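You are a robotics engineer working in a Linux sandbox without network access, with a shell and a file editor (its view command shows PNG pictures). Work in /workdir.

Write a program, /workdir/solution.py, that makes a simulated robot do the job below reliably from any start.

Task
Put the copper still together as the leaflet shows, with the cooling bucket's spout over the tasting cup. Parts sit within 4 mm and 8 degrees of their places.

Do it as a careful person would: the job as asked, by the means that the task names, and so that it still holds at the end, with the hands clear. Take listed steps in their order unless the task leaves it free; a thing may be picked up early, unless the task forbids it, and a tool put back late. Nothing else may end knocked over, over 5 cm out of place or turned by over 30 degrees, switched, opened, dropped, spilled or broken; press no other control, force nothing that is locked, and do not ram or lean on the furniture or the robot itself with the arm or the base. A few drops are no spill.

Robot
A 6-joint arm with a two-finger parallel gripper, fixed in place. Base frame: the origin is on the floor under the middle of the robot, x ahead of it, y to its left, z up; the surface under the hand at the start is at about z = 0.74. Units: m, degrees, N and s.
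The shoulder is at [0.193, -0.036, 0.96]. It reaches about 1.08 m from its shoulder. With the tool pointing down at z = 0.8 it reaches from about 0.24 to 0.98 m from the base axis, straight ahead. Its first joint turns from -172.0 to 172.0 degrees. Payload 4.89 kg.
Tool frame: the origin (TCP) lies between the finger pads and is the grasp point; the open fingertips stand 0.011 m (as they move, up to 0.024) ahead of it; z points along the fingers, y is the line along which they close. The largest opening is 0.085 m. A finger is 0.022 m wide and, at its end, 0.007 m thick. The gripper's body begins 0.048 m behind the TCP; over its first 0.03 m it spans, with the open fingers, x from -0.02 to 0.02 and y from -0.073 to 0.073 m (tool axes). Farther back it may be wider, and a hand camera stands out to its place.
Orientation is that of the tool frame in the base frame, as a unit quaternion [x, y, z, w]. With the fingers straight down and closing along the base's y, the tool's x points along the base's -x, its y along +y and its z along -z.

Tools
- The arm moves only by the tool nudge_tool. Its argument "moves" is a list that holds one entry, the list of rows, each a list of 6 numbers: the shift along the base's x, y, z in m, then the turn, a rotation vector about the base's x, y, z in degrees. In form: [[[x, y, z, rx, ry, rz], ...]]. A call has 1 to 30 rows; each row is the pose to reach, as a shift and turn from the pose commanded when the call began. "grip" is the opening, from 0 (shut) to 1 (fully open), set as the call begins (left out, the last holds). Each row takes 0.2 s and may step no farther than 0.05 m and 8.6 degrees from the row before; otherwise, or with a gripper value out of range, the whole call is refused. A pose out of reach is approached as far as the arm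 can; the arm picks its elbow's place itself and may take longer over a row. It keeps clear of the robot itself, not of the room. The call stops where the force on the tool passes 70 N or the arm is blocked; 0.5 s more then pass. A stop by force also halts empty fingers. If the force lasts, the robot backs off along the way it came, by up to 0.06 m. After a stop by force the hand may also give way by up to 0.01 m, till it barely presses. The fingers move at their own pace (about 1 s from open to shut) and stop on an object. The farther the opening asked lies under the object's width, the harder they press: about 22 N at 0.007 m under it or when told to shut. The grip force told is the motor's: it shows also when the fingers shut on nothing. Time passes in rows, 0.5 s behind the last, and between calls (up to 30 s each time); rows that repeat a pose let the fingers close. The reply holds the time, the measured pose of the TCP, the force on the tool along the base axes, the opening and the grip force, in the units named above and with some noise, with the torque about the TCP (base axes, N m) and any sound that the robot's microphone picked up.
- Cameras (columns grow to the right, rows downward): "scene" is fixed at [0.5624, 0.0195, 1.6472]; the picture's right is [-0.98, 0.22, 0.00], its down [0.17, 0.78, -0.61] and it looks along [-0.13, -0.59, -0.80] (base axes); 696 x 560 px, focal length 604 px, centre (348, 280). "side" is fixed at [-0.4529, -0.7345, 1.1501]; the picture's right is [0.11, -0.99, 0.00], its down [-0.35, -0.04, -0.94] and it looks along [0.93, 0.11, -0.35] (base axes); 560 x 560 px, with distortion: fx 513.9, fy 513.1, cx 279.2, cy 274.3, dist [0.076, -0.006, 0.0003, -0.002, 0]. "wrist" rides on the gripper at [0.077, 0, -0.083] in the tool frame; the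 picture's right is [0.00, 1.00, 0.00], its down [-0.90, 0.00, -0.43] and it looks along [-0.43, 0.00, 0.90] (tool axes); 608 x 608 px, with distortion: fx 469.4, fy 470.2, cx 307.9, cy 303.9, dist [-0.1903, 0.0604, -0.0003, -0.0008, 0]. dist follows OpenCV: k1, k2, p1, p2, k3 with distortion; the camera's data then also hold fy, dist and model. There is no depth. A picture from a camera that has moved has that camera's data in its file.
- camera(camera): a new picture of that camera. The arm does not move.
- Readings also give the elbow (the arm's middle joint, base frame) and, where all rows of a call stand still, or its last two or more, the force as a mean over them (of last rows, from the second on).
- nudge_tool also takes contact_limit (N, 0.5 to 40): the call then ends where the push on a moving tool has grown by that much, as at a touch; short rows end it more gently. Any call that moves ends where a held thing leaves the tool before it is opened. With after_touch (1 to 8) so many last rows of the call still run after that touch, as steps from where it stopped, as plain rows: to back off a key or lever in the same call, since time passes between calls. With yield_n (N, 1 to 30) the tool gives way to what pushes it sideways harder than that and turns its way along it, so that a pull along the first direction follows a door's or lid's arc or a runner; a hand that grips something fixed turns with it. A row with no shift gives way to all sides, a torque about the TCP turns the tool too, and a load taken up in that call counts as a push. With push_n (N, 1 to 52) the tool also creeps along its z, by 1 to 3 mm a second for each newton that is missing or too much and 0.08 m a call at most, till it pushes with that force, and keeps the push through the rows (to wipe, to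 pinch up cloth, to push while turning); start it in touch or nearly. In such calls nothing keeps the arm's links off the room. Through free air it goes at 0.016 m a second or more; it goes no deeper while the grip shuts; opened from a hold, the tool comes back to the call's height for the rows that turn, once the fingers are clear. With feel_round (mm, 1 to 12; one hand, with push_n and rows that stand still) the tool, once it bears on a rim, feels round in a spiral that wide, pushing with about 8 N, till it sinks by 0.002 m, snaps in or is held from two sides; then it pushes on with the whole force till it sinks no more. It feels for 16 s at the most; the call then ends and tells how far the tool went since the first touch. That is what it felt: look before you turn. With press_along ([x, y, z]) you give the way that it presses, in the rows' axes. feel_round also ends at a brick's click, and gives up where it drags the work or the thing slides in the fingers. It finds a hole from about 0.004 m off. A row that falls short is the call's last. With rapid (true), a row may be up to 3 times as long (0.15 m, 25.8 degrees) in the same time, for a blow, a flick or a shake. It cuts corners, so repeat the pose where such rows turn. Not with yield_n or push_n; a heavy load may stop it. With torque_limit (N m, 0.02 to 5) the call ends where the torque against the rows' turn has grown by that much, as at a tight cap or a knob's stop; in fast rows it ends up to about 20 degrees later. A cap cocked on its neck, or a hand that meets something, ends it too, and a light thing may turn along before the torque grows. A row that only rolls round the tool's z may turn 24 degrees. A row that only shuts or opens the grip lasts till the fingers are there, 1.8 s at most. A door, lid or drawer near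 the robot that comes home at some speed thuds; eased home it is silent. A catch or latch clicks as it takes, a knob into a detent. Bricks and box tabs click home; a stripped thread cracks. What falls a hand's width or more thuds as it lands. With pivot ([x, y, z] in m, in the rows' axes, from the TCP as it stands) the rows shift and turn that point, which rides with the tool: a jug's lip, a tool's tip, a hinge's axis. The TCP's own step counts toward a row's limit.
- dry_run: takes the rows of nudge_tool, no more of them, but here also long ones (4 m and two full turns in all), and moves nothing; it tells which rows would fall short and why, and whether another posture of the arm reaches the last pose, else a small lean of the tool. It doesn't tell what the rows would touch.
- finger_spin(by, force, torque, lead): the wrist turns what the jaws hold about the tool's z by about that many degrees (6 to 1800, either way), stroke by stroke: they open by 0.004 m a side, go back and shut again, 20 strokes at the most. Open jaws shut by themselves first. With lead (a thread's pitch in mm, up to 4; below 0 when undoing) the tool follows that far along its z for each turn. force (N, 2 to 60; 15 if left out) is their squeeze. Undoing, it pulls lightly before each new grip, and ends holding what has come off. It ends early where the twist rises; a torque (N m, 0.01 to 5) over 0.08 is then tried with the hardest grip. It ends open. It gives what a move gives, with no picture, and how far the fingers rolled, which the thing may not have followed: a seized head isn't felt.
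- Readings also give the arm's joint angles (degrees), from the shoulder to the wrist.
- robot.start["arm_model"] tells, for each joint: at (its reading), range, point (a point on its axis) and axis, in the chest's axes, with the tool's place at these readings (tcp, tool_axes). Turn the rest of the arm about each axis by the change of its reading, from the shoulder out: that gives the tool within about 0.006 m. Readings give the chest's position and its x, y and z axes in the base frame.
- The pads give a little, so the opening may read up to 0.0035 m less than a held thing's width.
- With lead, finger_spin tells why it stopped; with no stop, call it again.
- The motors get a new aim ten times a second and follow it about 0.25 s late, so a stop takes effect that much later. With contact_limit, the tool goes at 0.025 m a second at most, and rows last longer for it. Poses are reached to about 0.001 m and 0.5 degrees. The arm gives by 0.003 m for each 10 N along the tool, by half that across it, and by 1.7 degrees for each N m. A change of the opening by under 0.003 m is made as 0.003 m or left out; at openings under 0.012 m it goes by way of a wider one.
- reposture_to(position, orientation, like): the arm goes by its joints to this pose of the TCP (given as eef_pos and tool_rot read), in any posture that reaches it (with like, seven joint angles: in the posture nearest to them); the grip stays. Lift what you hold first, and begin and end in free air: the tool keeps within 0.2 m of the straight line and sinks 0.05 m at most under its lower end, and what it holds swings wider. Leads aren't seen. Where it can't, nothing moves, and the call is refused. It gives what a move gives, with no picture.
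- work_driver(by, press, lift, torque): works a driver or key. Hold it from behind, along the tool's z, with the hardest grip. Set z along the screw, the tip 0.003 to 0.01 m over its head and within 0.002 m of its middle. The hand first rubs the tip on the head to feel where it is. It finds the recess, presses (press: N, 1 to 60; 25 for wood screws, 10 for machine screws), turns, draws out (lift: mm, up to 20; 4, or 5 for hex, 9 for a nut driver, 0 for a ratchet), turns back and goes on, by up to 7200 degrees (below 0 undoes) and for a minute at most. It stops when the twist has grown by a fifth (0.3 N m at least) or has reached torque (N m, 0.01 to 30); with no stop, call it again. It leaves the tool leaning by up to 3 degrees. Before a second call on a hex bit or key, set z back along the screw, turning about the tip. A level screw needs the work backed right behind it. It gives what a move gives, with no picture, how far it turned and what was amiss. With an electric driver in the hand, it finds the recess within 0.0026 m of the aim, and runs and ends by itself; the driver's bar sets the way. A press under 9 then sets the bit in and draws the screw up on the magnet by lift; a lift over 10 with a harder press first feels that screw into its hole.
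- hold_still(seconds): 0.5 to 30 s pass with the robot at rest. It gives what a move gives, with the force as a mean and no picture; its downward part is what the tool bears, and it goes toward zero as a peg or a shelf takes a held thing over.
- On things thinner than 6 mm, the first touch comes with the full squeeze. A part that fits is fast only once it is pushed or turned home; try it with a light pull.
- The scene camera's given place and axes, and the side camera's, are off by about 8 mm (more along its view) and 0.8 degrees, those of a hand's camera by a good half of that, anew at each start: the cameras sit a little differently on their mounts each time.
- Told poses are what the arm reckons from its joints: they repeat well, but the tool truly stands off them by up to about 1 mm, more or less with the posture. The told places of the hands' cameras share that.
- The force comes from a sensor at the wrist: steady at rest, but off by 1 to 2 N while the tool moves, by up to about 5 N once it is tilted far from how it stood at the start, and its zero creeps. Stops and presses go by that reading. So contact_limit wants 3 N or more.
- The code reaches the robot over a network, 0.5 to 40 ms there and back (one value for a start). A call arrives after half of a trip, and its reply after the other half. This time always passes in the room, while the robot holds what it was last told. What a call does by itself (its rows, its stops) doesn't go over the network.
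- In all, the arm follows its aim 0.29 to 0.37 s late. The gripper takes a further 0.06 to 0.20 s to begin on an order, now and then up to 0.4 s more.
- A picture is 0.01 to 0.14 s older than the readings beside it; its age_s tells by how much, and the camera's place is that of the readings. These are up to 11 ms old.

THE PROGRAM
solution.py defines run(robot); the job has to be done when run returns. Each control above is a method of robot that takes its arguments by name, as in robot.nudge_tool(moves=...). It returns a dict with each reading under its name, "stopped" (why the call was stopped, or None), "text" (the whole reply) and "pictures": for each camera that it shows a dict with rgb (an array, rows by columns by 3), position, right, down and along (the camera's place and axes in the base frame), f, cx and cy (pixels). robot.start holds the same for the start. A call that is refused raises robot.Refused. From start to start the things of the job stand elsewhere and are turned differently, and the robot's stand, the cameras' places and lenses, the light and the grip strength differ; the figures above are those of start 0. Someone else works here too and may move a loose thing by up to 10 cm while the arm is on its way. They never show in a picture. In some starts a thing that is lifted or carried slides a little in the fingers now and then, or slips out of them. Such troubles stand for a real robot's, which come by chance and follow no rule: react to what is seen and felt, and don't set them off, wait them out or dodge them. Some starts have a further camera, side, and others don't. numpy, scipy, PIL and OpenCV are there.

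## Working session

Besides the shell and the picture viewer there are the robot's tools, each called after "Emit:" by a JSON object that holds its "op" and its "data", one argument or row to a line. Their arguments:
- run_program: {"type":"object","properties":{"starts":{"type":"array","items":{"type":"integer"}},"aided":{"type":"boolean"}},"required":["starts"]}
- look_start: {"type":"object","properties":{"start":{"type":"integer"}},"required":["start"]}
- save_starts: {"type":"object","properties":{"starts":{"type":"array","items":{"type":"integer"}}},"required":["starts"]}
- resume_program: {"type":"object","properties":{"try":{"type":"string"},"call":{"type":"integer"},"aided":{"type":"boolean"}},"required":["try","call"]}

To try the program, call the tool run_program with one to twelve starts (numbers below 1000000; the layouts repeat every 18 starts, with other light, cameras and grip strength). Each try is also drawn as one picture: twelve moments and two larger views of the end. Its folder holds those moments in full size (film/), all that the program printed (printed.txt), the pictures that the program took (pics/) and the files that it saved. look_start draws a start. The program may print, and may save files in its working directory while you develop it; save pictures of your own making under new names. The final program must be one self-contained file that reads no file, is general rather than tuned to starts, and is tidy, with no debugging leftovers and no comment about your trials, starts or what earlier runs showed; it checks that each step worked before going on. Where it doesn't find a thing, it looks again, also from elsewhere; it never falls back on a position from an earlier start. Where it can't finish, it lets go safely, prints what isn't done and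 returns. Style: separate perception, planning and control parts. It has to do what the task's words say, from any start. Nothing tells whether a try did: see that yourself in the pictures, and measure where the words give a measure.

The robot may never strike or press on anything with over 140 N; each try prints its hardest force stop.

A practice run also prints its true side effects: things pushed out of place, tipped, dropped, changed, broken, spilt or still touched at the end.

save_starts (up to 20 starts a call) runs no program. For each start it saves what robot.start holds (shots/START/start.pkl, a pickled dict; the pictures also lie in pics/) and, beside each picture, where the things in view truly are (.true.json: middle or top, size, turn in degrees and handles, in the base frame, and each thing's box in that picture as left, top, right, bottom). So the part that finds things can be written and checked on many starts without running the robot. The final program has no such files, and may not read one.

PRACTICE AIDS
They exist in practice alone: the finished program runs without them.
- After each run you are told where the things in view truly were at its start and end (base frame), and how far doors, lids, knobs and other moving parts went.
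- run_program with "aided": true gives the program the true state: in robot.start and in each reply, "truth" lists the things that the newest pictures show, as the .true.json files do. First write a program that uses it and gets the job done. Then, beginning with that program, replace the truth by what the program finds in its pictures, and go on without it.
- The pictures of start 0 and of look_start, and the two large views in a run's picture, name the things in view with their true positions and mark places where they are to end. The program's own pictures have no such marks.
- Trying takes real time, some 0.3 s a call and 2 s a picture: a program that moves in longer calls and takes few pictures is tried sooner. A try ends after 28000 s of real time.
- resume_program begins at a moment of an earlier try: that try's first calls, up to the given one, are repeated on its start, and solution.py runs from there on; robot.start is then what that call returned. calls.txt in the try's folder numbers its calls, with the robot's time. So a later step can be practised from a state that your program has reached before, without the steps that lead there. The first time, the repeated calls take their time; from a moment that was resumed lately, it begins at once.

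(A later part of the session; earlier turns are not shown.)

```bash
cd /workdir && cat src/i_job.py; cat dev/debug.py dev/lg.sh dev/mk.sh
```

```text
class Job:
    """The assembly, step by step."""

    MOVES_PER_STEP = 30
    AIMS = (0.0, -1.3 * MM, 1.3 * MM, 0.0)
    SURVEYS = (((0.36, 0.58, 0.80), 0), ((0.3, 0.47, 0.69), 15))

    def __init__(self, robot):
        self.arm, self.world, self.load, self.trusted = Arm(robot), World(), None, set()
        self.planner = Planner(self.arm.kinematics, self.world)
        self.world.table.add(View(robot.start["pictures"]["wrist"], self.arm.camera, self.arm.gap))

    # ---- Getting about ----

    def route(self, goal):
        route = self.planner.space().route(self.arm.tool, goal, self.arm.gap,
                                           self.load and self.load.points())
        if route is None:
            raise Mishap("there is no free way")
        return route

    def travel(self, goal):
        self.arm.travel(self.route(goal))

    def back_off(self, distance=0.1):
        """Draw the empty hand back along its fingers, as far as it has room."""
        arm, space = self.arm, self.planner.space()
        least, goal = min(space.room(arm.tool, arm.gap), TIGHT) - 2 * MM, None
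        for step in np.linspace(0.01, distance, 10):
            tool = backed(arm.tool, step)
            if space.room(tool, arm.gap) < least or np.isinf(arm.kinematics.strain(tool)):
                break
            goal = tool
        if goal is not None:
            arm.line(goal)

    # ---- Looking ----

    def look(self):
        """A picture. Empty fingers open for it; of a load it tells how that sits in them."""
        arm, load = self.arm, self.load
        if load is None:
            if arm.gap < OPEN - 5 * MM and self.planner.space().room(arm.tool, OPEN) > 0.01:
                arm.grip(OPEN)
            return arm.look()
        self.check_grip()
        view = arm.look()
        score, place = find_in_hand(load.part.shape, load.place(view.tool), view,
                                    self.world.around(view.tool))
        if score > 0.2:
            load.hold = inverse(place) @ view.tool
        view.hand.append((load.part.shape, load.place(view.tool)))
        return view

    def visit(self, tool):
        """The pictures from a tool pose: one, or none if the arm doesn't get there."""
        try:
            self.travel(tool)
        except Mishap:
            if self.load is not None:
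                self.check_grip()
            return []
        return [self.look()]

    def survey(self, rings, pitch):
        """Pictures from above of the whole table, whose outline grows with them."""
        kinematics, table, space = self.arm.kinematics, self.world.table, self.planner.space()
        stations = [tool for tool in survey_stations(kinematics, rings, pitch)
                    if space.room(tool, OPEN) > 0.025]
        views = []
        while True:
            here = kinematics.posture(self.arm.tool)
            efforts = {index: kinematics.effort(here, kinematics.posture(tool))
                       for index, tool in enumerate(stations) if not views
                       or depth_inside(table.outline, apply(tool, (-0.08, 0, 0.3))) > -0.08}
            if not efforts:
                return views
            for view in self.visit(stations.pop(min(efforts, key=efforts.get))):
                views.append(view)
                table.add(view)

    def look_round(self, part, place, distance, count, known=()):
        """Pictures of a part's place from other sides than those of the known views."""
        targets = apply(place, spread_sample(part.shape.skin, 60)[:, :3])
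        tools = self.planner.space().viewpoints(
            targets, distance, count, self.world.bodies(part), [view.eye for view in known],
            self.arm.gap if self.load else OPEN, self.load and self.load.points())
        return [view for tool in tools for view in self.visit(tool)]

    def look_closely(self, part, count, known=()):
        return self.look_round(part, self.world.poses[part],
                               min(0.19 + 1.3 * part.shape.reach, 0.36), count, known)

    def take_stock(self):
        """Find all the things on the table, and the hand camera's true mount."""
        world, camera, views = self.world, self.arm.camera, []
        for rings, pitch in self.SURVEYS:
            views += self.survey(rings, pitch)
            if not world.search([BASE], views, least=0.25):
                break
        else:
            raise Stuck("the base is not to be seen")
        world.poses[BASE], = calibrate(camera, world.bodies(), views, (12, 8, 5, 3, 2, 1.5, 1))
        missing = world.search([LEAFLET, STAND], views, least=0.3)
        missing += world.search(LARGEST_FIRST, views)
        near = self.look_round(BASE, world.poses[BASE], 0.33, 5)
        if not world.follow(BASE, near):
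            self.relocate(BASE)
            views, near = [], self.look_round(BASE, world.poses[BASE], 0.33, 5)
        world.poses[BASE], = calibrate(camera, [(BASE.shape, world.poses[BASE])], views + near,
                                       (3, 2, 1.5, 1, 1))
        for part in missing:
            self.find(part)
        self.review(near)

    def sweeps(self, part, last):
        """Sets of pictures in which to look for a part: under its last place, then everywhere."""
        if last is not None:
            last, views = shifted(last, (TABLE - last[2, 3]) * UP), []
            for _ in range(2):
                views += self.look_round(part, last, 0.42, 3, views)
                yield views, apply(last, part.shape.middle)
        for rings, pitch in self.SURVEYS:
            yield self.survey(rings, pitch), None

    def find(self, part, last=None):
        """Look for a thing, however it lies. Returns the pictures it was found in, or none."""
        world = self.world
        for views, near in self.sweeps(part, last):
            if not world.search([part], views, near, fallen=part in STEPS, least=0.2):
                close = self.look_closely(part, 3)
                if world.examine(part, close) if part in STEPS else world.follow(part, close):
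                    return views
                world.forget(part)
        return []

    def relocate(self, part):
        """Look for a thing that isn't where it was. What isn't a part stays, if it isn't found."""
        world = self.world
        before = world.forget(part)
        self.find(part, before)
        if part not in STEPS:
            found, world.poses[part] = world.poses.get(part, before), before
            world.move(part, found)

    def confirm(self, part):
        """Look at a part from several sides, and note whether it is in its seat."""
        world, views = self.world, [self.look()]
        for count in (1, 2):
            views += self.look_closely(part, count, views)
            world.follow(BASE, views)
            if world.sits(part, views):
                world.seated.add(part)
                return
        world.seated.discard(part)
        if not world.examine(part, views):
            self.relocate(part)
        elif world.in_seat(part, world.poses[part]):
            world.seated.add(part)

    def review(self, views):
        """Check the things that the views show. Returns whether one had to be looked for.

        One that turns up where it was is trusted till the next part is taken.
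        """
        world, doubted = self.world, False
        for part in (BASE, STAND, LEAFLET, *STEPS):
            wanted = self.load is None or part is BASE or part in world.seated
            if wanted and part not in self.trusted and world.misses(part, views):
                before, doubted = world.poses[part], True
                (self.confirm if part in world.seated else self.relocate)(part)
                if part in world.poses and world.same_place(part, before):
                    self.trusted.add(part)
        return doubted

    def check_still(self):
        """Look at the still from all round, and strike off what no longer sits."""
        world = self.world
        views = self.look_round(BOILER, shifted(world.poses[BASE], 0.08 * UP), 0.36, 4)
        self.review(views)
        world.follow(BASE, views)
        for part in STEPS:
            if part in world.seated and world.shows(part, views) and not world.sits(part, views):
                self.confirm(part)

    # ---- Taking a part ----

    def watch(self, part, hold, view):
        """Check that a part which the hand nears, and the things around it, are where they were."""
        world, planned = self.world, self.world.poses[part] @ hold
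        if not world.follow(part, [view]):
            self.back_off()
            self.relocate(part)
            raise Mishap(f"the {part.name} wasn't there")
        if apart(world.poses[part] @ hold, planned) > 0.02 or self.review([view]):
            raise Mishap("something has been moved")

    def reach_for(self, part, hold, width):
        """Bring the open fingers round a part, looking at it on the way."""
        world, arm = self.world, self.arm
        self.travel(backed(world.poses[part] @ hold, APPROACH[-1]))
        self.watch(part, hold, self.look())
        arm.grip(width + PLAY)
        arm.line(backed(world.poses[part] @ hold, APPROACH[2]))
        self.watch(part, hold, arm.look())
        arm.line(backed(world.poses[part] @ hold, APPROACH[2] - 5 * MM))
        tool = world.poses[part] @ hold
        if arm.feel(tool, 3 * MM, 4) and apart(arm.tool, tool) > 2.5 * MM:
            self.back_off()
            self.relocate(part)
            raise Mishap(f"the fingers met something at the {part.name}")

    def take(self, part, hold, width):
        """Grip a part and lift it free."""
        arm = self.arm
        self.reach_for(part, hold, width)
        arm.grip(width - 15 * MM)
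        start, place = arm.tool, self.world.forget(part)
        self.load, self.trusted = Load(part, inverse(place) @ start, width, tilt_of(place)), set()
        self.check_grip()
        lift = self.planner.space().way_out(start, arm.gap, self.load.points(),
                                            rise_from(part, place))
        if arm.feel(shifted(start, lift), 4 * MM, 15):
            self.check_grip()
            arm.feel(start, 2 * MM, 25)
            self.release()
            self.relocate(part)
            raise Mishap(f"the {part.name} was caught on something")
        self.look()

    def holding(self):
        load, arm = self.load, self.arm
        return arm.squeeze > 6 and max(load.width - 11 * MM, MM) < arm.gap < load.width + 7 * MM

    def check_grip(self):
        if not self.holding():
            raise Mishap(f"the {self.load.part.name} is not in the fingers")

    # ---- Leaving a part ----

    def aim(self):
        """Look at the load and its seat. Returns the tool pose that seats it with the least turn.

        A picture tells least about lengths along its view, so further tries vary the aim that way.
        """
        world, load, view = self.world, self.load, self.look()
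        for thing in dict.fromkeys((BASE, *hosts(load.part))):
            world.follow(thing, [view], limit=0.6 * MM)
        seat, period = world.seat(load.part), load.part.period
        seat = shifted(seat, self.AIMS[load.tries - 1] * unit((seat[:3, 3] - view.eye) * (1, 1, 0)))
        turn = yaw_of(load.place(view.tool)) - yaw_of(seat)
        return seat @ pose(yaw=period * round(turn / period) if period else turn) @ load.hold

    def lower(self, tool):
        """Go down gently to about a tool pose, till the load rests."""
        if not self.arm.feel(shifted(tool, 2.5 * MM * UP), 1.5 * MM, 4):
            self.arm.feel(shifted(tool, -5 * MM * UP), 0.6 * MM, 3)

    def seat(self):
        """Put the load into its seat. Returns False, still holding it, if its hold doesn't suit."""
        arm, load, part = self.arm, self.load, self.load.part
        goal = self.planner.choose_seat(load, arm.tool)
        if goal is None:
            return False
        load.tries += 1
        above = shifted(goal, hover_over(part) * UP)
        arm.travel(self.route(above @ load.hold)[:-1])
        if self.review([self.look()]):
            raise Mishap("something has been moved")
        self.travel(above @ load.hold)
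        for height in (8 * MM, 4 * MM):
            tool = self.aim()
            if self.planner.space().room(tool, arm.gap) < 0:
                raise Mishap(f"the {part.name} has turned in the fingers")
            arm.line(shifted(tool, (part.depth * MM + height) * UP))
        self.lower(tool)
        height = load.place(self.look().tool)[2, 3] - goal[2, 3]
        if height > np.clip(part.depth / 2, 3.5, 6) * MM:
            arm.line(shifted(arm.tool, (hover_over(part) - height) * UP))
            raise Mishap(f"the {part.name} caught on the rim of its seat")
        self.release()
        self.confirm(part)
        return True

    def set_down(self):
        """Leave the load at a free place on the table, as near to upright as its hold allows."""
        arm, load = self.arm, self.load
        goal = self.planner.choose_rest(load, arm.tool)
        if goal is None:
            raise Stuck(f"there is no way to set the {load.part.name} down")
        self.travel(shifted(goal @ load.hold, HOVER * UP))
        self.look()
        if self.planner.space().room(goal @ load.hold, arm.gap) < 0:
            raise Mishap(f"the {load.part.name} has turned in the fingers")
        arm.line(shifted(goal @ load.hold, 8 * MM * UP))
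        self.lower(goal @ load.hold)
        self.release()
        if not self.world.examine(load.part, self.look_closely(load.part, 2)):
            self.relocate(load.part)

    def release(self):
        self.check_grip()
        arm, load = self.arm, self.load
        self.world.poses[load.part], self.load = load.place(arm.tool), None
        arm.grip(load.width + PLAY)
        self.back_off()

    # ---- The whole job ----

    def recover(self):
        """Learn where a part that has left the fingers has gone, and whether it hit the still."""
        arm, world, load = self.arm, self.world, self.load
        self.load, last, seat = None, load.place(arm.tool), world.seat(load.part)
        arm.grip(load.width + PLAY)
        self.back_off(0.06)
        if load.tries and np.linalg.norm(last[:2, 3] - seat[:2, 3]) < 0.02:
            world.poses[load.part] = seat
            self.confirm(load.part)
        else:
            self.review(self.find(load.part, last))
        near = np.linalg.norm(last[:2, 3] - world.poses[BASE][:2, 3]) < 0.25
        if near and world.seated and load.part in world.poses:
            self.check_still()

    def fetch(self, part):
        """Take the part whose turn it is, or first one that is in its way."""
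        world = self.world
        if part not in world.poses:
            world.poses[part] = world.seat(part)
            self.confirm(part)
            if part not in world.poses:
                raise Stuck(f"the {part.name} is not to be seen")
            return
        choice = self.planner.choose_hold(part)
        if choice is None:
            raise Stuck(f"there is no way to take the {part.name}")
        self.take(*choice)

    def advance(self, part):
        """Make the next move toward seating a part."""
        load = self.load
        if load is None:
            self.fetch(part)
        elif not self.holding():
            self.recover()
        elif load.part is not part or load.tries == len(self.AIMS) or not self.seat():
            self.set_down()
        elif self.world.next_part() is None:
            self.check_still()

    def assemble(self):
        self.take_stock()
        moves = dict.fromkeys(STEPS, 0)
        while part := self.world.next_part():
            moves[part] += 1
            if moves[part] > self.MOVES_PER_STEP:
                raise Stuck(f"the {part.name} didn't go into its seat")
            try:
                self.advance(part)
            except Mishap as mishap:
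                print(f"Step {STEPS.index(part) + 1}: {mishap}.")

    def unload(self):
        """Leave a part that is still in the hand at a free place."""
        if self.load is not None and self.holding():
            self.set_down()

    def stand_clear(self):
        """Draw the hand away. What it still holds is first lowered till it rests."""
        arm, kinematics = self.arm, self.arm.kinematics
        if self.load is not None and self.holding():
            lowest = apply(arm.tool, self.load.points())[:, 2].min()
            arm.feel(shifted(arm.tool, (TABLE - lowest - 5 * MM) * UP), 2 * MM, 4)
            self.release()
        self.load, here, space = None, kinematics.posture(arm.tool), self.planner.space()
        stations = [tool for tool in survey_stations(kinematics, (0.36,), 0)
                    if space.distance(tool[None, :3, 3], 0.15) >= 0.15]
        self.travel(min(stations, key=lambda tool: kinematics.effort(here, kinematics.posture(tool))))


def run(robot):
    job = Job(robot)
    for stage in (job.assemble, job.unload, job.stand_clear):
        try:
            stage()
        except Exception as reason:  # Whatever ends a stage, the later ones leave things safe.
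            print(f"Stopped: {reason}.")
    left = [part.name for part in STEPS if part not in job.world.seated]
    print(f"Not in place: {', '.join(left)}." if left else "The still is assembled.")


# ---- DEV ONLY ----
import pickle, time, traceback, json
_LOG = open('log.txt', 'w'); _N = [0]; _TRUTH = {}; _T = [0.0]; _PICS = []; _T0 = time.process_time()
_NAMES = {'still base': BASE, 'spirit burner': BURNER, 'wick holder': WICK, 'tasting cup': CUP, 'iron trivet': TRIVET,
          'copper boiler': BOILER, 'copper dome': DOME, 'cooling bucket': BUCKET, 'copper coil': COIL,
          'swan neck pipe': PIPE, 'thermometer': THERMOMETER, 'pipe stand': STAND, 'leaflet': LEAFLET}
def _log(*a):
    print(f'[{_N[0]} t{_T[0]:.0f} c{time.process_time()-_T0:.0f}]', *a, file=_LOG, flush=True)
def _p(m):
    return f'({m[0,3]*1000:.1f},{m[1,3]*1000:.1f},{m[2,3]*1000:.1f} y{yaw_of(m):.1f} t{tilt_of(m):.1f})'
def _bbox(part, place):
    c = apply(place, part.shape.cloud)
    return c
def _cmp(part, place):
    t = _TRUTH.get(part)
    if t is None: return ''
    c = apply(place, part.shape.cloud); loc = apply(pose(yaw=-t['yaw']), c)
    mid = apply(pose(yaw=t['yaw']), (loc.min(0) + loc.max(0)) / 2)
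    if not part.period: mid = (c.min(0) + c.max(0)) / 2
    return f" err{np.round((mid - t['centre']) * 1000, 1).tolist()} truth(y{t['yaw']} t{t.get('tilt')} z{t.get('foot_top_z')})"
class _Robot:
    def __init__(self, robot):
        self._r = robot; self.start = robot.start; self.Refused = robot.Refused
        self._truth(robot.start)
    def _truth(self, r):
        for t in r.get('truth') or []:
            if t['name'] in _NAMES: _TRUTH[_NAMES[t['name']]] = t
    def __getattr__(self, name):
        f = getattr(self._r, name)
        def call(**k):
            _N[0] += 1
            r = f(**k); self._truth(r)
            if name == 'camera':
                p = dict(r['pictures'][k['camera']]); rgb = p.pop('rgb')
                _PICS.append((_N[0], p, _JOB[0].arm.gap if _JOB else 0, r.get('truth')))
                _log('   cam', len(_PICS) - 1)
            else:
                _T[0] = r['time']
                o = {a: b for a, b in k.items() if a != 'moves'}
                m = k.get('moves', [[[0] * 6]])[0]
                _log('   ', name[:5], len(m), np.round(np.array(m[-1]) * [1e3, 1e3, 1e3, 1, 1, 1], 1).tolist(), o, '->', r['eef_pos'], 'F', r['contact_force'], 'M', r['moment'], 'g', r['finger_gap'], r['finger_force'], r['stopped'] or '',
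                     *[l for l in r['text'].split('\n') if any(w in l.lower() for w in ('sound', 'short', 'thud', 'click', 'microph'))])
            return r
        return call
_JOB = []; _STATES = []
def _wrap(cls, name, show=None):
    f = getattr(cls, name)
    def g(self, *a, **k):
        d = ' '.join(x.name if isinstance(x, Part) else str([y.name for y in x]) if isinstance(x, (list, tuple)) and x and isinstance(x[0], Part) else '' for x in a)
        if cls is Job and name != 'look': _log(name, d)
        try:
            r = f(self, *a, **k)
        except Exception as e:
            _log(name, 'raised', repr(e), '' if isinstance(e, (Mishap, Stuck)) else traceback.format_exc()); raise
        if show and (t := show(self, r, *a, **k)): _log(name, d, '=>', t)
        if _JOB:
            j = _JOB[0]
            _STATES.append((_N[0], len(_PICS), name, {p.name: m.copy() for p, m in j.world.poses.items()}, j.load and (j.load.part.name, j.load.hold.copy()), j.arm.camera.mount.copy()))
        return r
    setattr(cls, name, g)
def _show_parts(w, parts):
    return '; '.join(f'{p.name[:8]} {_p(w.poses[p])}{_cmp(p, w.poses[p])}' if p in w.poses else f'{p.name} MISSING' for p in parts)
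def _show_look(s, v):
    l = s.load
    return '' if l is None else f'hold {_p(l.hold)} part {_p(l.place(v.tool))}{_cmp(l.part, l.place(v.tool))}'
_SHOW = {
 'take_stock': lambda s, r: _p(s.arm.camera.mount) + '\n  ' + _show_parts(s.world, list(s.world.poses)).replace('; ', '\n  '),
 'confirm': lambda s, r, p, *a: f'{p in s.world.seated} {_show_parts(s.world, [p])} seat {_p(s.world.seat(p))}',
 'find': lambda s, r, p, *a: _show_parts(s.world, [p]),
 'seat': lambda s, r: f'{r}',
 'look': _show_look,
}
for _n, _f in list(vars(Job).items()):
    if callable(_f) and _n not in ('__init__', 'route', 'travel', 'check_grip', 'aim', 'assemble', 'holding', 'sweeps', 'look_round', 'back_off', 'visit', 'advance', 'review', 'watch', 'look_closely', 'lower'):
        _wrap(Job, _n, _SHOW.get(_n))
_wrap(Planner, 'choose_hold', lambda s, r, p: 'None' if r is None else f'{r[0].name} w{r[2]*1000:.0f} tool {_p(s.world.poses[r[0]] @ r[1])} part {_p(s.world.poses[r[0]])}')
_wrap(Planner, 'choose_rest', lambda s, r, l, t: 'None' if r is None else f'part {_p(r)} tool {_p(r @ l.hold)}')
_wrap(World, 'follow', lambda s, r, p, v, *a, **k: f'{r} {s.rate(p, s.poses[p], v)} {_show_parts(s, [p])}')
_wrap(World, 'pick_out', lambda s, r, p, *a, **k: f'{r[0]:.2f} ' + (_p(r[1]) if r[1] is not None else ''))
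_wrap(World, 'examine', lambda s, r, p, v: f'{r} {s.rate(p, s.poses[p], v)} {_show_parts(s, [p])}')
_fih = find_in_hand
def find_in_hand(*a):
    r = _fih(*a); _log(f'in hand {r[0]:.2f}'); return r
_init = Job.__init__
def _init2(self, robot):
    _init(self, robot); _JOB.append(self)
Job.__init__ = _init2
_run = run
def run(robot):
    try:
        _run(_Robot(robot))
    except Exception:
        traceback.print_exc(); _log(traceback.format_exc())
    finally:
        _log('END')
        pickle.dump((_PICS, _STATES, {k: v for k, v in robot.start.items() if k != 'pictures'}), open('dbg.pkl', 'wb'))
#!/bin/sh
# lg.sh RUN [pattern]: the log without plain moves
d=$(ls -d /workdir/runs/$1* | tail -1)
grep -v "nudge.*{} ->.*[0-9] $" $d/log.txt | grep -v "{'grip'" | sed -e 's/stopped in row \([0-9]*\): the force on the tool changed.*/TOUCH row \1/' -e 's/\(0\.[0-9][0-9]\)[0-9]\{6,\}/\1/g' | cut -c1-${W:-220}
#!/bin/sh
# mk.sh [clean | inject "PARTS" SHARE]
cd /workdir
if [ "$1" = clean ]; then cat src/*.py > solution.py; else cat src/*.py dev/debug.py > solution.py; fi
if [ "$1" = inject ]; then printf "\n_CANDIDATES, _SHARE = ($2), $3\n" >> solution.py; cat dev/inject.py >> solution.py; fi
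python3 -c "import ast;ast.parse(open('solution.py').read())" && wc -l solution.py
```

```bash
cd /workdir && cat dev/lib.py; sh dev/lg.sh 020_start23 | head -120
```

```text
import os;os.environ['OMP_NUM_THREADS']=os.environ['OPENBLAS_NUM_THREADS']='1'
import glob,pickle,json,sys,time
_src=''.join(open(f).read() for f in sorted(glob.glob('/workdir/src/*.py')))
exec(compile(_src,'/workdir/dev/all_src.py','exec'));open('/workdir/dev/all_src.py','w').write(_src)
def overlay(view,bodies,centre=None,half=None,out=500,draw=True,others=(),flip=True):
    if centre is None:
        px=view.project(apply(bodies[0][1],bodies[0][0].cloud));lo,hi=px.min(0),px.max(0);centre=(lo+hi)/2
        half=half or min(320,(hi-lo).max()/2*1.12+4)
    s=out/(2*half);M=np.array([[s,0,out/2-s*centre[0]],[0,s,out/2-s*centre[1]]])
    if flip: M=np.array([[-s,0,out/2+s*centre[0]],[0,-s,out/2+s*centre[1]]])
    im=cv2.warpAffine((255*(view.rgb[:,:,::-1]/255.)**0.75).astype(np.uint8),M,(out,out),flags=cv2.INTER_CUBIC)
    for sh,pl in bodies if draw else []:
        c=Contour(view,sh,pl,[b for b in [*bodies,*others] if b[0] is not sh])
        if len(c):
            for p in c.lines(pl)[1]@M[:,:2].T+M[:,2]: cv2.circle(im,tuple((p*16).round().astype(int)),12,(0,255,0),-1,cv2.LINE_AA,4)
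    return im
def grid(ims,n,path):
    ims=list(ims)
    while len(ims)%n: ims.append(np.zeros_like(ims[0]))
    cv2.imwrite(path,np.vstack([np.hstack(ims[i:i+n]) for i in range(0,len(ims),n)]))
def ortho(view,place,lo,hi,z=None,scale=4,step=10):
    """plane z (mm) of the part frame, or the xz plane when z is None"""
    a=np.arange(lo[0],hi[0],1/scale);b=np.arange(hi[1],lo[1],-1/scale);A,B=np.meshgrid(a,b)
    P=np.stack([A,B,A*0+z],-1) if z is not None else np.stack([A,A*0,B],-1)
    im=cv2.remap((255*(view.rgb[:,:,::-1]/255.)**0.7).astype(np.uint8),view.project(apply(place,P*MM)).astype(np.float32),None,cv2.INTER_CUBIC);o=im.copy()
    for x in range(int(np.ceil(lo[0]/step))*step,int(hi[0]),step):
        u=int(round((x-lo[0])*scale));cv2.line(o,(u,0),(u,len(b)),(255,255,0),1);cv2.putText(im,str(x),(u+1,10),0,0.35,(255,255,255));cv2.putText(o,str(x),(u+1,10),0,0.35,(255,255,255))
    for y in range(int(np.ceil(lo[1]/step))*step,int(hi[1]),step):
        v=int(round((hi[1]-y)*scale));cv2.line(o,(0,v),(len(a),v),(255,255,0),1);cv2.putText(im,str(y),(0,v-2),0,0.35,(255,255,255));cv2.putText(o,str(y),(0,v-2),0,0.35,(255,255,255))
    return cv2.addWeighted(im,0.75,o,0.25,0)
def truth_pose(t):
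    off={'cooling bucket':(0,0.016,0),'iron trivet':(0,0,0),'swan neck pipe':(0,0,0)}.get(t['name'],(0,0,0))
    return pose((*t['centre'][:2],t['foot_top_z'][0]),t['yaw'])@pose(off)
NAMES={'still base':'base','spirit burner':'burner','wick holder':'wick','tasting cup':'cup','iron trivet':'trivet','copper boiler':'boiler','copper dome':'dome','cooling bucket':'bucket','copper coil':'coil','swan neck pipe':'pipe','thermometer':'thermometer','pipe stand':'stand','leaflet':'leaflet'}
def truth_pose(t):
    n=NAMES[t['name']]
    off={'bucket':(0,0.016,0),'trivet':(0,-0.0034,0),'pipe':(-0.072,0,0),'stand':(-0.1176,0,0),'leaflet':(0,-0.095,0)}.get(n,(0,0,0))
    return pose((*t['centre'][:2],t['foot_top_z'][0]),t['yaw'])@pose(off)
def load(k):
    start,shots=pickle.load(open(f'/workdir/data/s{k}.pkl','rb'))
    T={}
    for t in start['truth']+[t for s in shots for t in s[2]]:
        if t['name'] in NAMES: T[NAMES[t['name']]]=t
    return start,shots,T
PARTS=dict(base=BASE,stand=STAND,leaflet=LEAFLET,burner=BURNER,cup=CUP,wick=WICK,trivet=TRIVET,boiler=BOILER,dome=DOME,bucket=BUCKET,coil=COIL,pipe=PIPE,thermometer=THERMOMETER)
SHORT={v:k for k,v in PARTS.items()}
BYNAME={p.name:p for p in PARTS.values()}
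class Run:
    """Run('runs/008_start0'): .view(i) .state(i) (first state logged after picture i) .world(i)"""
    def __init__(s,d):
        s.d=d if '/' in d else sorted(glob.glob(f'/workdir/runs/{d}*'))[-1]
        s.pics,s.states,s.start=pickle.load(open(s.d+'/dbg.pkl','rb'));s.cam=Camera();s.V={}
        s.files=sorted(f for f in glob.glob(s.d+'/pics/*_wrist.png') if not os.path.basename(f).startswith('000'))
        s.files.sort(key=lambda f:int(os.path.basename(f).split('_')[0]))
        for i in range(0,min(16,len(s.pics))): s.view(i)
        if s.states: s.cam.mount=s.states[-1][5]
    def view(s,i):
        if i not in s.V:
            n,p,gap,tr=s.pics[i];p=dict(p);p['rgb']=cv2.imread(s.files[i])[:,:,::-1];s.V[i]=View(p,s.cam,gap)
        return s.V[i]
    def state(s,i,name=None,last=False):
        c=[x for x in s.states if x[1]==i+1 and name in(None,x[2])] or [x for x in s.states if x[1]<=i+1][-1:]
        return c[-1 if last else 0]
    def world(s,i,**k):
        w=World();w.poses={BYNAME[n]:m for n,m in s.state(i,**k)[3].items()};return w
    def truth(s,i): return {NAMES[t['name']]:t for t in s.pics[i][3] or [] if t['name'] in NAMES}
    def show(s,i,out=608,**k):
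        st=s.state(i,**k);v=s.view(i);b=s.world(i,**k).bodies()
        if st[4]: b.append((BYNAME[st[4][0]].shape,v.tool@inverse(st[4][1])))
        im=overlay(v,b,(304,304),304,out);cv2.putText(im,str(i),(4,16),0,0.6,(255,255,255),2);return im
[0 t0 c1] take_stock 
[0 t0 c1] survey  
[2 t4 c1]    cam 0
[4 t7 c1]    cam 1
[6 t11 c1]    cam 2
[8 t14 c1]    cam 3
[10 t18 c1]    cam 4
[12 t21 c1]    cam 5
[14 t24 c1]    cam 6
[16 t28 c2]    cam 7
[18 t31 c2]    cam 8
[20 t38 c2]    cam 9
[23 t49 c2]    cam 10
[25 t52 c2]    cam 11
[27 t56 c2]    cam 12
[29 t60 c2]    cam 13
[31 t63 c2]    cam 14
[33 t66 c2]    cam 15
[35 t70 c3]    cam 16
[35 t70 c11] pick_out still base    => 0.43 (610.4,-0.5,740.0 y-168.6 t0.0)
[35 t70 c19] pick_out leaflet    => 0.76 (872.0,-260.0,740.0 y-91.0 t0.0)
[35 t70 c23] pick_out pipe stand    => 0.80 (774.7,-158.0,740.0 y-82.2 t0.0)
[35 t70 c32] pick_out boiler    => 0.81 (798.4,289.3,740.0 y2.0 t0.0)
[35 t70 c33] pick_out cooling bucket    => 0.79 (554.0,-209.4,740.0 y-145.7 t0.0)
[35 t70 c34] pick_out swan neck    => 0.86 (775.3,-157.7,752.0 y-82.4 t0.0)
[35 t70 c37] pick_out trivet    => 0.67 (595.2,277.9,740.0 y35.5 t0.0)
[35 t70 c38] pick_out coil    => 0.83 (557.7,-344.0,740.0 y98.8 t0.0)
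[35 t70 c39] pick_out dome    => 0.84 (635.4,500.9,740.0 y16.8 t0.0)
[35 t70 c40] pick_out spirit burner    => 0.95 (699.8,174.8,740.0 y2.7 t0.0)
[35 t70 c44] pick_out tasting cup    => 0.58 (647.5,-158.3,740.0 y-1.6 t0.0)
[35 t70 c45] pick_out thermometer    => 0.75 (684.3,-475.8,740.0 y1.1 t0.0)
[35 t70 c45] pick_out wick holder    => 0.83 (827.3,-90.0,740.0 y3.2 t0.0)
[38 t110 c45]    cam 17
[40 t115 c45]    cam 18
[42 t120 c45]    cam 19
[44 t125 c45]    cam 20
[47 t134 c46]    cam 21
[47 t134 c47] follow still base  => True 0.89 still ba (606.3,-1.8,740.0 y-168.1 t0.0) err[-0.7, 0.9, -0.0] truth(y-168.0 t0 z[0.74, 0.84])
[47 t134 c49] take_stock  => (86.0,2.3,-95.0 y89.7 t25.5)
  still ba (606.3,-1.7,740.0 y-168.1 t0.0) err[-0.7, 1.0, -0.0] truth(y-168.0 t0 z[0.74, 0.84])
  leaflet (872.0,-260.0,740.0 y-91.0 t0.0) err[0.3, 1.2, -0.2] truth(y-91.0 t0 z[0.74, 1.005])
  pipe sta (774.7,-158.0,740.0 y-82.2 t0.0) err[-0.4, 0.5, 0.5] truth(y-82.0 t0 z[0.74, 0.799])
  boiler (798.4,289.3,740.0 y2.0 t0.0) err[-1.6, 1.3, 0.1] truth(y-107.0 t0 z[0.74, 0.84])
  cooling  (554.0,-209.4,740.0 y-145.7 t0.0) err[-0.8, 0.6, 0.5] truth(y-146.0 t0 z[0.74, 0.825])
  swan nec (775.3,-157.7,752.0 y-82.4 t0.0) err[0.1, 2.0, 0.0] truth(y-82.0 t0 z[0.752, 0.833])
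  trivet (595.2,277.9,740.0 y35.5 t0.0) err[-1.1, 1.0, -0.0] truth(y-85.0 t0 z[0.74, 0.81])
  coil (557.7,-344.0,740.0 y98.8 t0.0) err[0.7, 1.0, 0.6] truth(y-171.0 t0 z[0.74, 0.845])
  dome (635.4,500.9,740.0 y16.8 t0.0) err[-0.6, 0.9, 0.0] truth(y16.0 t0 z[0.74, 0.816])
  spirit b (699.8,174.8,740.0 y2.7 t0.0) err[-1.2, 0.8, 0.2] truth(y-99.0 t0 z[0.74, 0.768])
  tasting  (647.5,-158.3,740.0 y-1.6 t0.0) err[-1.5, 0.7, 0.7] truth(y100.0 t0 z[0.74, 0.78])
  thermome (684.3,-475.8,740.0 y1.1 t0.0) err[0.3, 1.2, 0.1] truth(y-22.0 t0 z[0.74, 0.77])
  wick hol (827.3,-90.0,740.0 y3.2 t0.0) err[-0.7, 1.0, 0.5] truth(y-13.0 t0 z[0.74, 0.769])
[47 t134 c49] fetch spirit burner
[47 t134 c52] choose_hold spirit burner => spirit burner w42 tool (699.8,174.8,774.8 y-177.3 t180.0) part (699.8,174.8,740.0 y2.7 t0.0)
[47 t134 c52] take spirit burner  
[47 t134 c52] reach_for spirit burner  
[50 t151 c52]    cam 22
[50 t151 c52] follow spirit burner  => True 0.92 spirit b (700.0,175.6,740.0 y2.7 t0.0) err[-1.0, 1.6, 0.2] truth(y-99.0 t0 z[0.74, 0.768])
[53 t156 c52]    cam 23
[53 t156 c52] follow spirit burner  => True 0.89 spirit b (700.4,175.3,740.0 y2.7 t0.0) err[-0.6, 1.3, 0.2] truth(y-99.0 t0 z[0.74, 0.768])
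[55 t161 c53]     nudge 16 [2.0, -0.2, -42.8, 0.0, -0.1, 0.2] {'contact_limit': 4} -> [0.7005, 0.1751, 0.7745] F [0.5, -0.2, -0.4] M [0.0, 0.06, -0.01] g 0.0545 0.1 
[57 t166 c53]     nudge 12 [0.0, 0.0, 40.0, 0.0, 0.0, 0.0] {'contact_limit': 15} -> [0.7004, 0.1754, 0.8145] F [0.4, 0.1, -1.4] M [0.01, 0.06, 0.01] g 0.042 28.7 
[58 t166 c53]    cam 24
[58 t166 c53] in hand 0.89
[58 t166 c53] look  => hold (1.2,-0.9,32.4 y-179.7 t179.3) part (700.3,176.3,778.9 y2.7 t0.9) err[0.5, 1.4, -0.9] truth(y-98.0 t0 z[0.78, 0.808])
[58 t166 c53] seat 
[61 t172 c53]    cam 25
[61 t172 c53] in hand 0.87
[61 t172 c53] look  => hold (1.2,-0.9,32.3 y-179.7 t179.3) part (673.8,0.8,875.9 y-3.0 t0.2) err[0.8, 1.8, -0.9] truth(y-104.0 t1 z[0.876, 0.905])
[63 t174 c53]    cam 26
[63 t174 c53] in hand 0.82
[63 t174 c53] look  => hold (1.3,-0.9,32.2 y-179.7 t179.3) part (672.4,-0.2,796.1 y-3.0 t0.4) err[0.3, 1.9, -0.7] truth(y-104.0 t1 z[0.796, 0.825])
[63 t174 c53] follow still base  => True 0.90 still ba (606.7,-1.3,740.0 y-168.0 t0.0) err[-0.3, 1.4, -0.0] truth(y-168.0 t0 z[0.74, 0.84])
[65 t175 c53]    cam 27
[65 t175 c54] in hand 0.81
[65 t175 c54] look  => hold (1.4,-0.9,32.0 y-179.7 t179.4) part (672.6,0.6,774.0 y-3.0 t0.3) err[-0.4, 1.5, -0.8] truth(y-104.0 t1 z[0.774, 0.803])
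[65 t175 c54] follow still base  => True 0.88 still ba (606.8,-1.0,740.0 y-168.0 t0.0) err[-0.1, 1.7, -0.0] truth(y-168.0 t0 z[0.74, 0.84])
[67 t179 c54]     nudge 8 [1.3, 0.4, -10.1, -0.3, 0.0, 0.0] {'contact_limit': 4} -> [0.6733, -0.0002, 0.795] F [0.0, 0.0, -0.8] M [-0.02, 0.01, 0.02] g 0.042 28.5 
[68 t180 c54]     nudge 15 [0.9, -0.1, -8.0, 0.3, 0.0, 0.0] {'contact_limit': 3} -> [0.6735, -0.0002, 0.7947] F [0.3, -0.2, 0.5] M [0.03, 0.02, 0.01] g 0.042 29.3 TOUCH row 4
[69 t180 c54]    cam 28
[69 t180 c54] in hand 0.74
[69 t180 c54] look  => hold (1.4,-0.9,32.0 y-179.7 t179.4) part (673.7,0.7,759.9 y-3.0 t0.4) err[-0.2, 1.8, 0.1] truth(y-104.0 t1 z[0.76, 0.788])
[69 t180 c54] release 
[71 t185 c54] confirm spirit burner
[73 t187 c54]    cam 29
[76 t198 c54]    cam 30
[76 t198 c55] follow still base  => True 0.90 still ba (606.4,-2.3,740.0 y-167.9 t0.0) err[-0.5, 0.5, -0.0] truth(y-168.0 t0 z[0.74, 0.84])
[76 t198 c55] confirm spirit burner => True spirit b (673.6,0.8,760.0 y-167.9 t0.0) err[-0.4, 1.8, 0.2] truth(y-104.0 t0 z[0.76, 0.788]) seat (672.5,-0.3,760.0 y-167.9 t0.0)
[76 t198 c55] seat  => True
[76 t198 c55] fetch tasting cup
[76 t198 c57] choose_hold tasting cup => tasting cup w38 tool (643.7,-157.2,780.4 y163.4 t180.0) part (647.5,-158.3,740.0 y-1.6 t0.0)
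[76 t198 c57] take tasting cup  
[76 t198 c57] reach_for tasting cup  
[79 t210 c57]    cam 31
[79 t210 c57] follow tasting cup  => True 0.75 tasting  (648.0,-157.9,740.0 y-1.6 t0.0) err[-1.0, 1.1, 0.7] truth(y100.0 t0 z[0.74, 0.78])
[82 t215 c57]    cam 32
[82 t215 c57] follow tasting cup  => True 0.65 tasting  (648.1,-157.8,740.0 y-1.6 t0.0) err[-0.9, 1.2, 0.7] truth(y100.0 t0 z[0.74, 0.78])
[84 t220 c57]     nudge 16 [2.2, -0.1, -42.4, 0.2, 0.3, 0.4] {'contact_limit': 4} -> [0.6446, -0.1567, 0.781] F [0.1, 0.7, 0.6] M [-0.09, 0.03, 0.0] g 0.0504 0.1 
[86 t225 c57]     nudge 12 [0.0, 0.0, 40.0, 0.0, 0.0, 0.0] {'contact_limit': 15} -> [0.6446, -0.1567, 0.8207] F [0.7, 0.3, 0.0] M [-0.05, 0.12, -0.02] g 0.0372 28.9 
[87 t225 c57]    cam 33
[87 t225 c57] in hand 0.58
[87 t225 c57] look  => hold (-4.3,0.2,40.7 y165.2 t179.1) part (650.3,-157.9,777.0 y-1.7 t0.8) err[1.5, 1.7, -2.3] truth(y100.0 t0 z[0.78, 0.82])
[87 t225 c57] seat 
[90 t231 c57]    cam 34
[90 t231 c58] in hand 0.47
[90 t231 c58] look  => hold (-2.6,-0.3,38.1 y165.2 t179.4) part (518.3,26.5,876.8 y-62.7 t0.4) err[0.4, 1.3, 0.4] truth(y34.0 t0 z[0.877, 0.917])
[93 t235 c58]    cam 35
[93 t235 c58] in hand 0.65
[93 t235 c58] look  => hold (-2.7,-0.2,38.2 y165.2 t179.5) part (519.1,24.4,793.2 y-62.7 t0.4) err[1.1, 1.7, 0.9] truth(y34.0 t1 z[0.793, 0.833])
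[93 t235 c58] follow still base  => True 0.72 still ba (606.9,-1.9,740.0 y-168.0 t0.0) err[-0.1, 0.8, -0.0] truth(y-168.0 t0 z[0.74, 0.84])
[95 t237 c58]    cam 36
[95 t237 c59] in hand 0.57
[95 t237 c59] look  => hold (-2.8,-0.2,38.4 y165.2 t179.5) part (518.5,25.9,773.4 y-62.7 t0.3) err[0.7, 0.9, 0.1] truth(y34.0 t0 z[0.773, 0.814])
[95 t237 c59] follow still base  => True 0.78 still ba (607.2,-1.4,740.0 y-168.0 t0.0) err[0.3, 1.3, -0.0] truth(y-168.0 t0 z[0.74, 0.84])
[97 t241 c59]     nudge 9 [-0.2, -1.5, -10.8, -0.4, 0.1, -0.0] {'contact_limit': 4} -> [0.5175, 0.03, 0.8012] F [0.2, 0.4, 0.0] M [-0.04, 0.05, 0.0] g 0.0372 29.6 
[98 t242 c59]     nudge 15 [0.5, -0.6, -7.8, 0.4, 0.1, -0.0] {'contact_limit': 3} -> [0.5175, 0.0299, 0.8011] F [0.5, 0.2, -0.2] M [-0.05, 0.09, 0.0] g 0.0372 29.2 TOUCH row 4
[99 t242 c59]    cam 37
[99 t242 c59] in hand 0.49
[99 t242 c59] look  => hold (-2.3,-0.3,37.9 y165.2 t179.0) part (519.3,26.7,760.3 y-62.7 t0.3) err[0.6, 1.6, 0.9] truth(y34.0 t0 z[0.76, 0.8])
[99 t242 c59] release 
```

```bash
cd /workdir && sh dev/lg.sh 020_start23 | sed -n 120,175p
```

```text
[99 t242 c59] release 
[101 t247 c59] confirm tasting cup
[103 t249 c59]    cam 38
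[106 t257 c59]    cam 39
[106 t257 c60] follow still base  => True 0.83 still ba (606.9,-1.3,740.0 y-168.0 t0.0) err[-0.0, 1.4, -0.0] truth(y-168.0 t0 z[0.74, 0.84])
[106 t257 c60] confirm tasting cup => True tasting  (519.1,26.2,760.0 y-168.0 t0.0) err[0.1, 1.2, 0.7] truth(y34.0 t0 z[0.76, 0.8]) seat (519.1,27.1,760.0 y-168.0 t0.0)
[106 t257 c60] seat  => True
[106 t257 c60] fetch wick holder
[106 t257 c70] choose_hold wick holder => wick holder w22 tool (827.3,-90.0,777.0 y-176.8 t180.0) part (827.3,-90.0,740.0 y3.2 t0.0)
[106 t257 c70] take wick holder  
[106 t257 c70] reach_for wick holder  
[108 t273 c70]    cam 40
[108 t273 c70] follow wick holder  => True 0.86 wick hol (827.6,-89.5,740.0 y3.2 t0.0) err[-0.4, 1.5, 0.5] truth(y-13.0 t0 z[0.74, 0.769])
[111 t278 c70]    cam 41
[111 t278 c70] follow wick holder  => True 0.91 wick hol (827.9,-89.4,740.0 y3.2 t0.0) err[-0.1, 1.6, 0.5] truth(y-13.0 t0 z[0.74, 0.769])
[113 t283 c70]     nudge 16 [1.9, 0.4, -43.3, 0.5, -0.2, -0.2] {'contact_limit': 4} -> [0.8274, -0.0894, 0.7771] F [0.0, 0.4, 0.2] M [-0.09, 0.02, -0.01] g 0.0343 0.2 
[115 t288 c70]     nudge 12 [0.0, 0.0, 40.0, 0.0, 0.0, 0.0] {'contact_limit': 15} -> [0.8277, -0.0896, 0.8168] F [0.8, 0.3, -0.4] M [-0.06, 0.11, -0.02] g 0.0221 28.5 
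[116 t288 c70]    cam 42
[116 t288 c70] in hand 0.85
[116 t288 c70] look  => hold (0.8,-1.5,34.7 y179.6 t178.2) part (828.5,-89.0,779.2 y3.2 t1.8) err[0.5, 1.5, -0.3] truth(y-12.0 t2 z[0.78, 0.809])
[116 t288 c70] seat 
[116 t288 c70] seat  => False
[116 t288 c70] set_down 
[116 t288 c79] choose_rest   => part (860.0,80.0,740.0 y0.0 t0.0) tool (860.8,78.5,774.7 y179.6 t178.2)
[120 t304 c79]    cam 43
[120 t304 c79] in hand 0.82
[120 t304 c79] look  => hold (0.6,-1.1,34.7 y179.7 t179.1) part (862.5,80.1,762.1 y0.1 t1.0) err[0.4, 1.8, -0.4] truth(y-14.0 t1 z[0.762, 0.792])
[122 t308 c79]     nudge 7 [1.7, -0.2, -8.3, -0.4, -0.2, -0.1] {'contact_limit': 4} -> [0.8605, 0.0786, 0.7795] F [-1.0, -0.3, 3.1] M [0.0, 0.05, 0.0] g 0.0216 28.4 
[123 t309 c79]     nudge 18 [0.1, 0.3, -9.8, 0.4, -0.1, -0.1] {'contact_limit': 3} -> [0.8605, 0.0786, 0.7796] F [0.0, -0.1, -0.3] M [0.0, -0.01, 0.0] g 0.0216 28.8 TOUCH row 4
[123 t309 c79] release 
[128 t317 c80]    cam 44
[131 t326 c80]    cam 45
[131 t326 c81] examine wick holder  => True 0.80 wick hol (861.3,79.4,740.0 y-1.3 t0.9) err[0.4, 1.3, 0.5] truth(y-12.0 t0 z[0.74, 0.769])
[131 t326 c81] fetch wick holder
[131 t326 c87] choose_hold wick holder => wick holder w22 tool (861.6,79.0,777.0 y178.7 t179.1) part (861.3,79.4,740.0 y-1.3 t0.9)
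[131 t326 c87] take wick holder  
[131 t326 c87] reach_for wick holder  
[134 t342 c87]    cam 46
[134 t342 c87] follow wick holder  => True 0.86 wick hol (861.0,79.8,740.0 y-1.3 t0.9) err[0.1, 1.6, 0.5] truth(y-12.0 t0 z[0.74, 0.769])
[137 t346 c87]    cam 47
[137 t346 c87] follow wick holder  => True 0.72 wick hol (860.6,79.7,740.0 y-1.3 t0.9) err[-0.3, 1.5, 0.5] truth(y-12.0 t0 z[0.74, 0.769])
[139 t352 c87]     nudge 16 [1.2, 0.1, -43.0, -0.1, 0.1, 0.4] {'contact_limit': 4} -> [0.8607, 0.0793, 0.7776] F [-0.1, 0.3, -0.1] M [-0.04, -0.03, 0.0] g 0.0341 0.1 
[141 t356 c87]     nudge 12 [0.0, 0.0, 40.0, 0.0, 0.0, 0.0] {'contact_limit': 15} -> [0.861, 0.0787, 0.8174] F [0.2, -0.1, -0.5] M [0.01, 0.01, -0.01] g 0.0216 28.7 
[142 t356 c87]    cam 48
[142 t356 c87] in hand 0.80
[142 t356 c87] look  => hold (0.8,-1.9,34.9 y-179.8 t176.6) part (861.8,79.0,779.6 y-1.4 t2.6) err[-0.2, 1.7, -0.9] truth(y-12.0 t2 z[0.78, 0.81])
[142 t356 c87] seat 
[142 t356 c87] seat  => False
[142 t356 c87] set_down 
[142 t356 c96] choose_rest   => part (860.0,80.0,740.0 y0.0 t0.0) tool (860.8,78.1,774.9 y-179.8 t176.6)
[144 t367 c96]    cam 49
[144 t367 c96] in hand 0.81
[144 t367 c96] look  => hold (0.8,-1.8,35.0 y-179.8 t176.7) part (860.0,80.7,764.4 y0.3 t0.2) err[-0.0, 1.8, -0.1] truth(y-11.0 t0 z[0.765, 0.794])
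[146 t371 c96]     nudge 7 [1.4, 0.7, -8.1, -0.2, 0.3, 0.3] {'contact_limit': 4} -> [0.8604, 0.0781, 0.7779] F [0.8, 0.0, -0.2] M [0.0, 0.11, -0.02] g 0.0216 28.8 
[147 t372 c96]     nudge 15 [0.4, 0.1, -8.0, 0.2, 0.0, 0.3] {'contact_limit': 3} -> [0.8608, 0.0787, 0.7773] F [0.0, -0.3, 0.0] M [0.04, -0.04, -0.01] g 0.0216 28.5 TOUCH row 6
[147 t372 c96] release 
```

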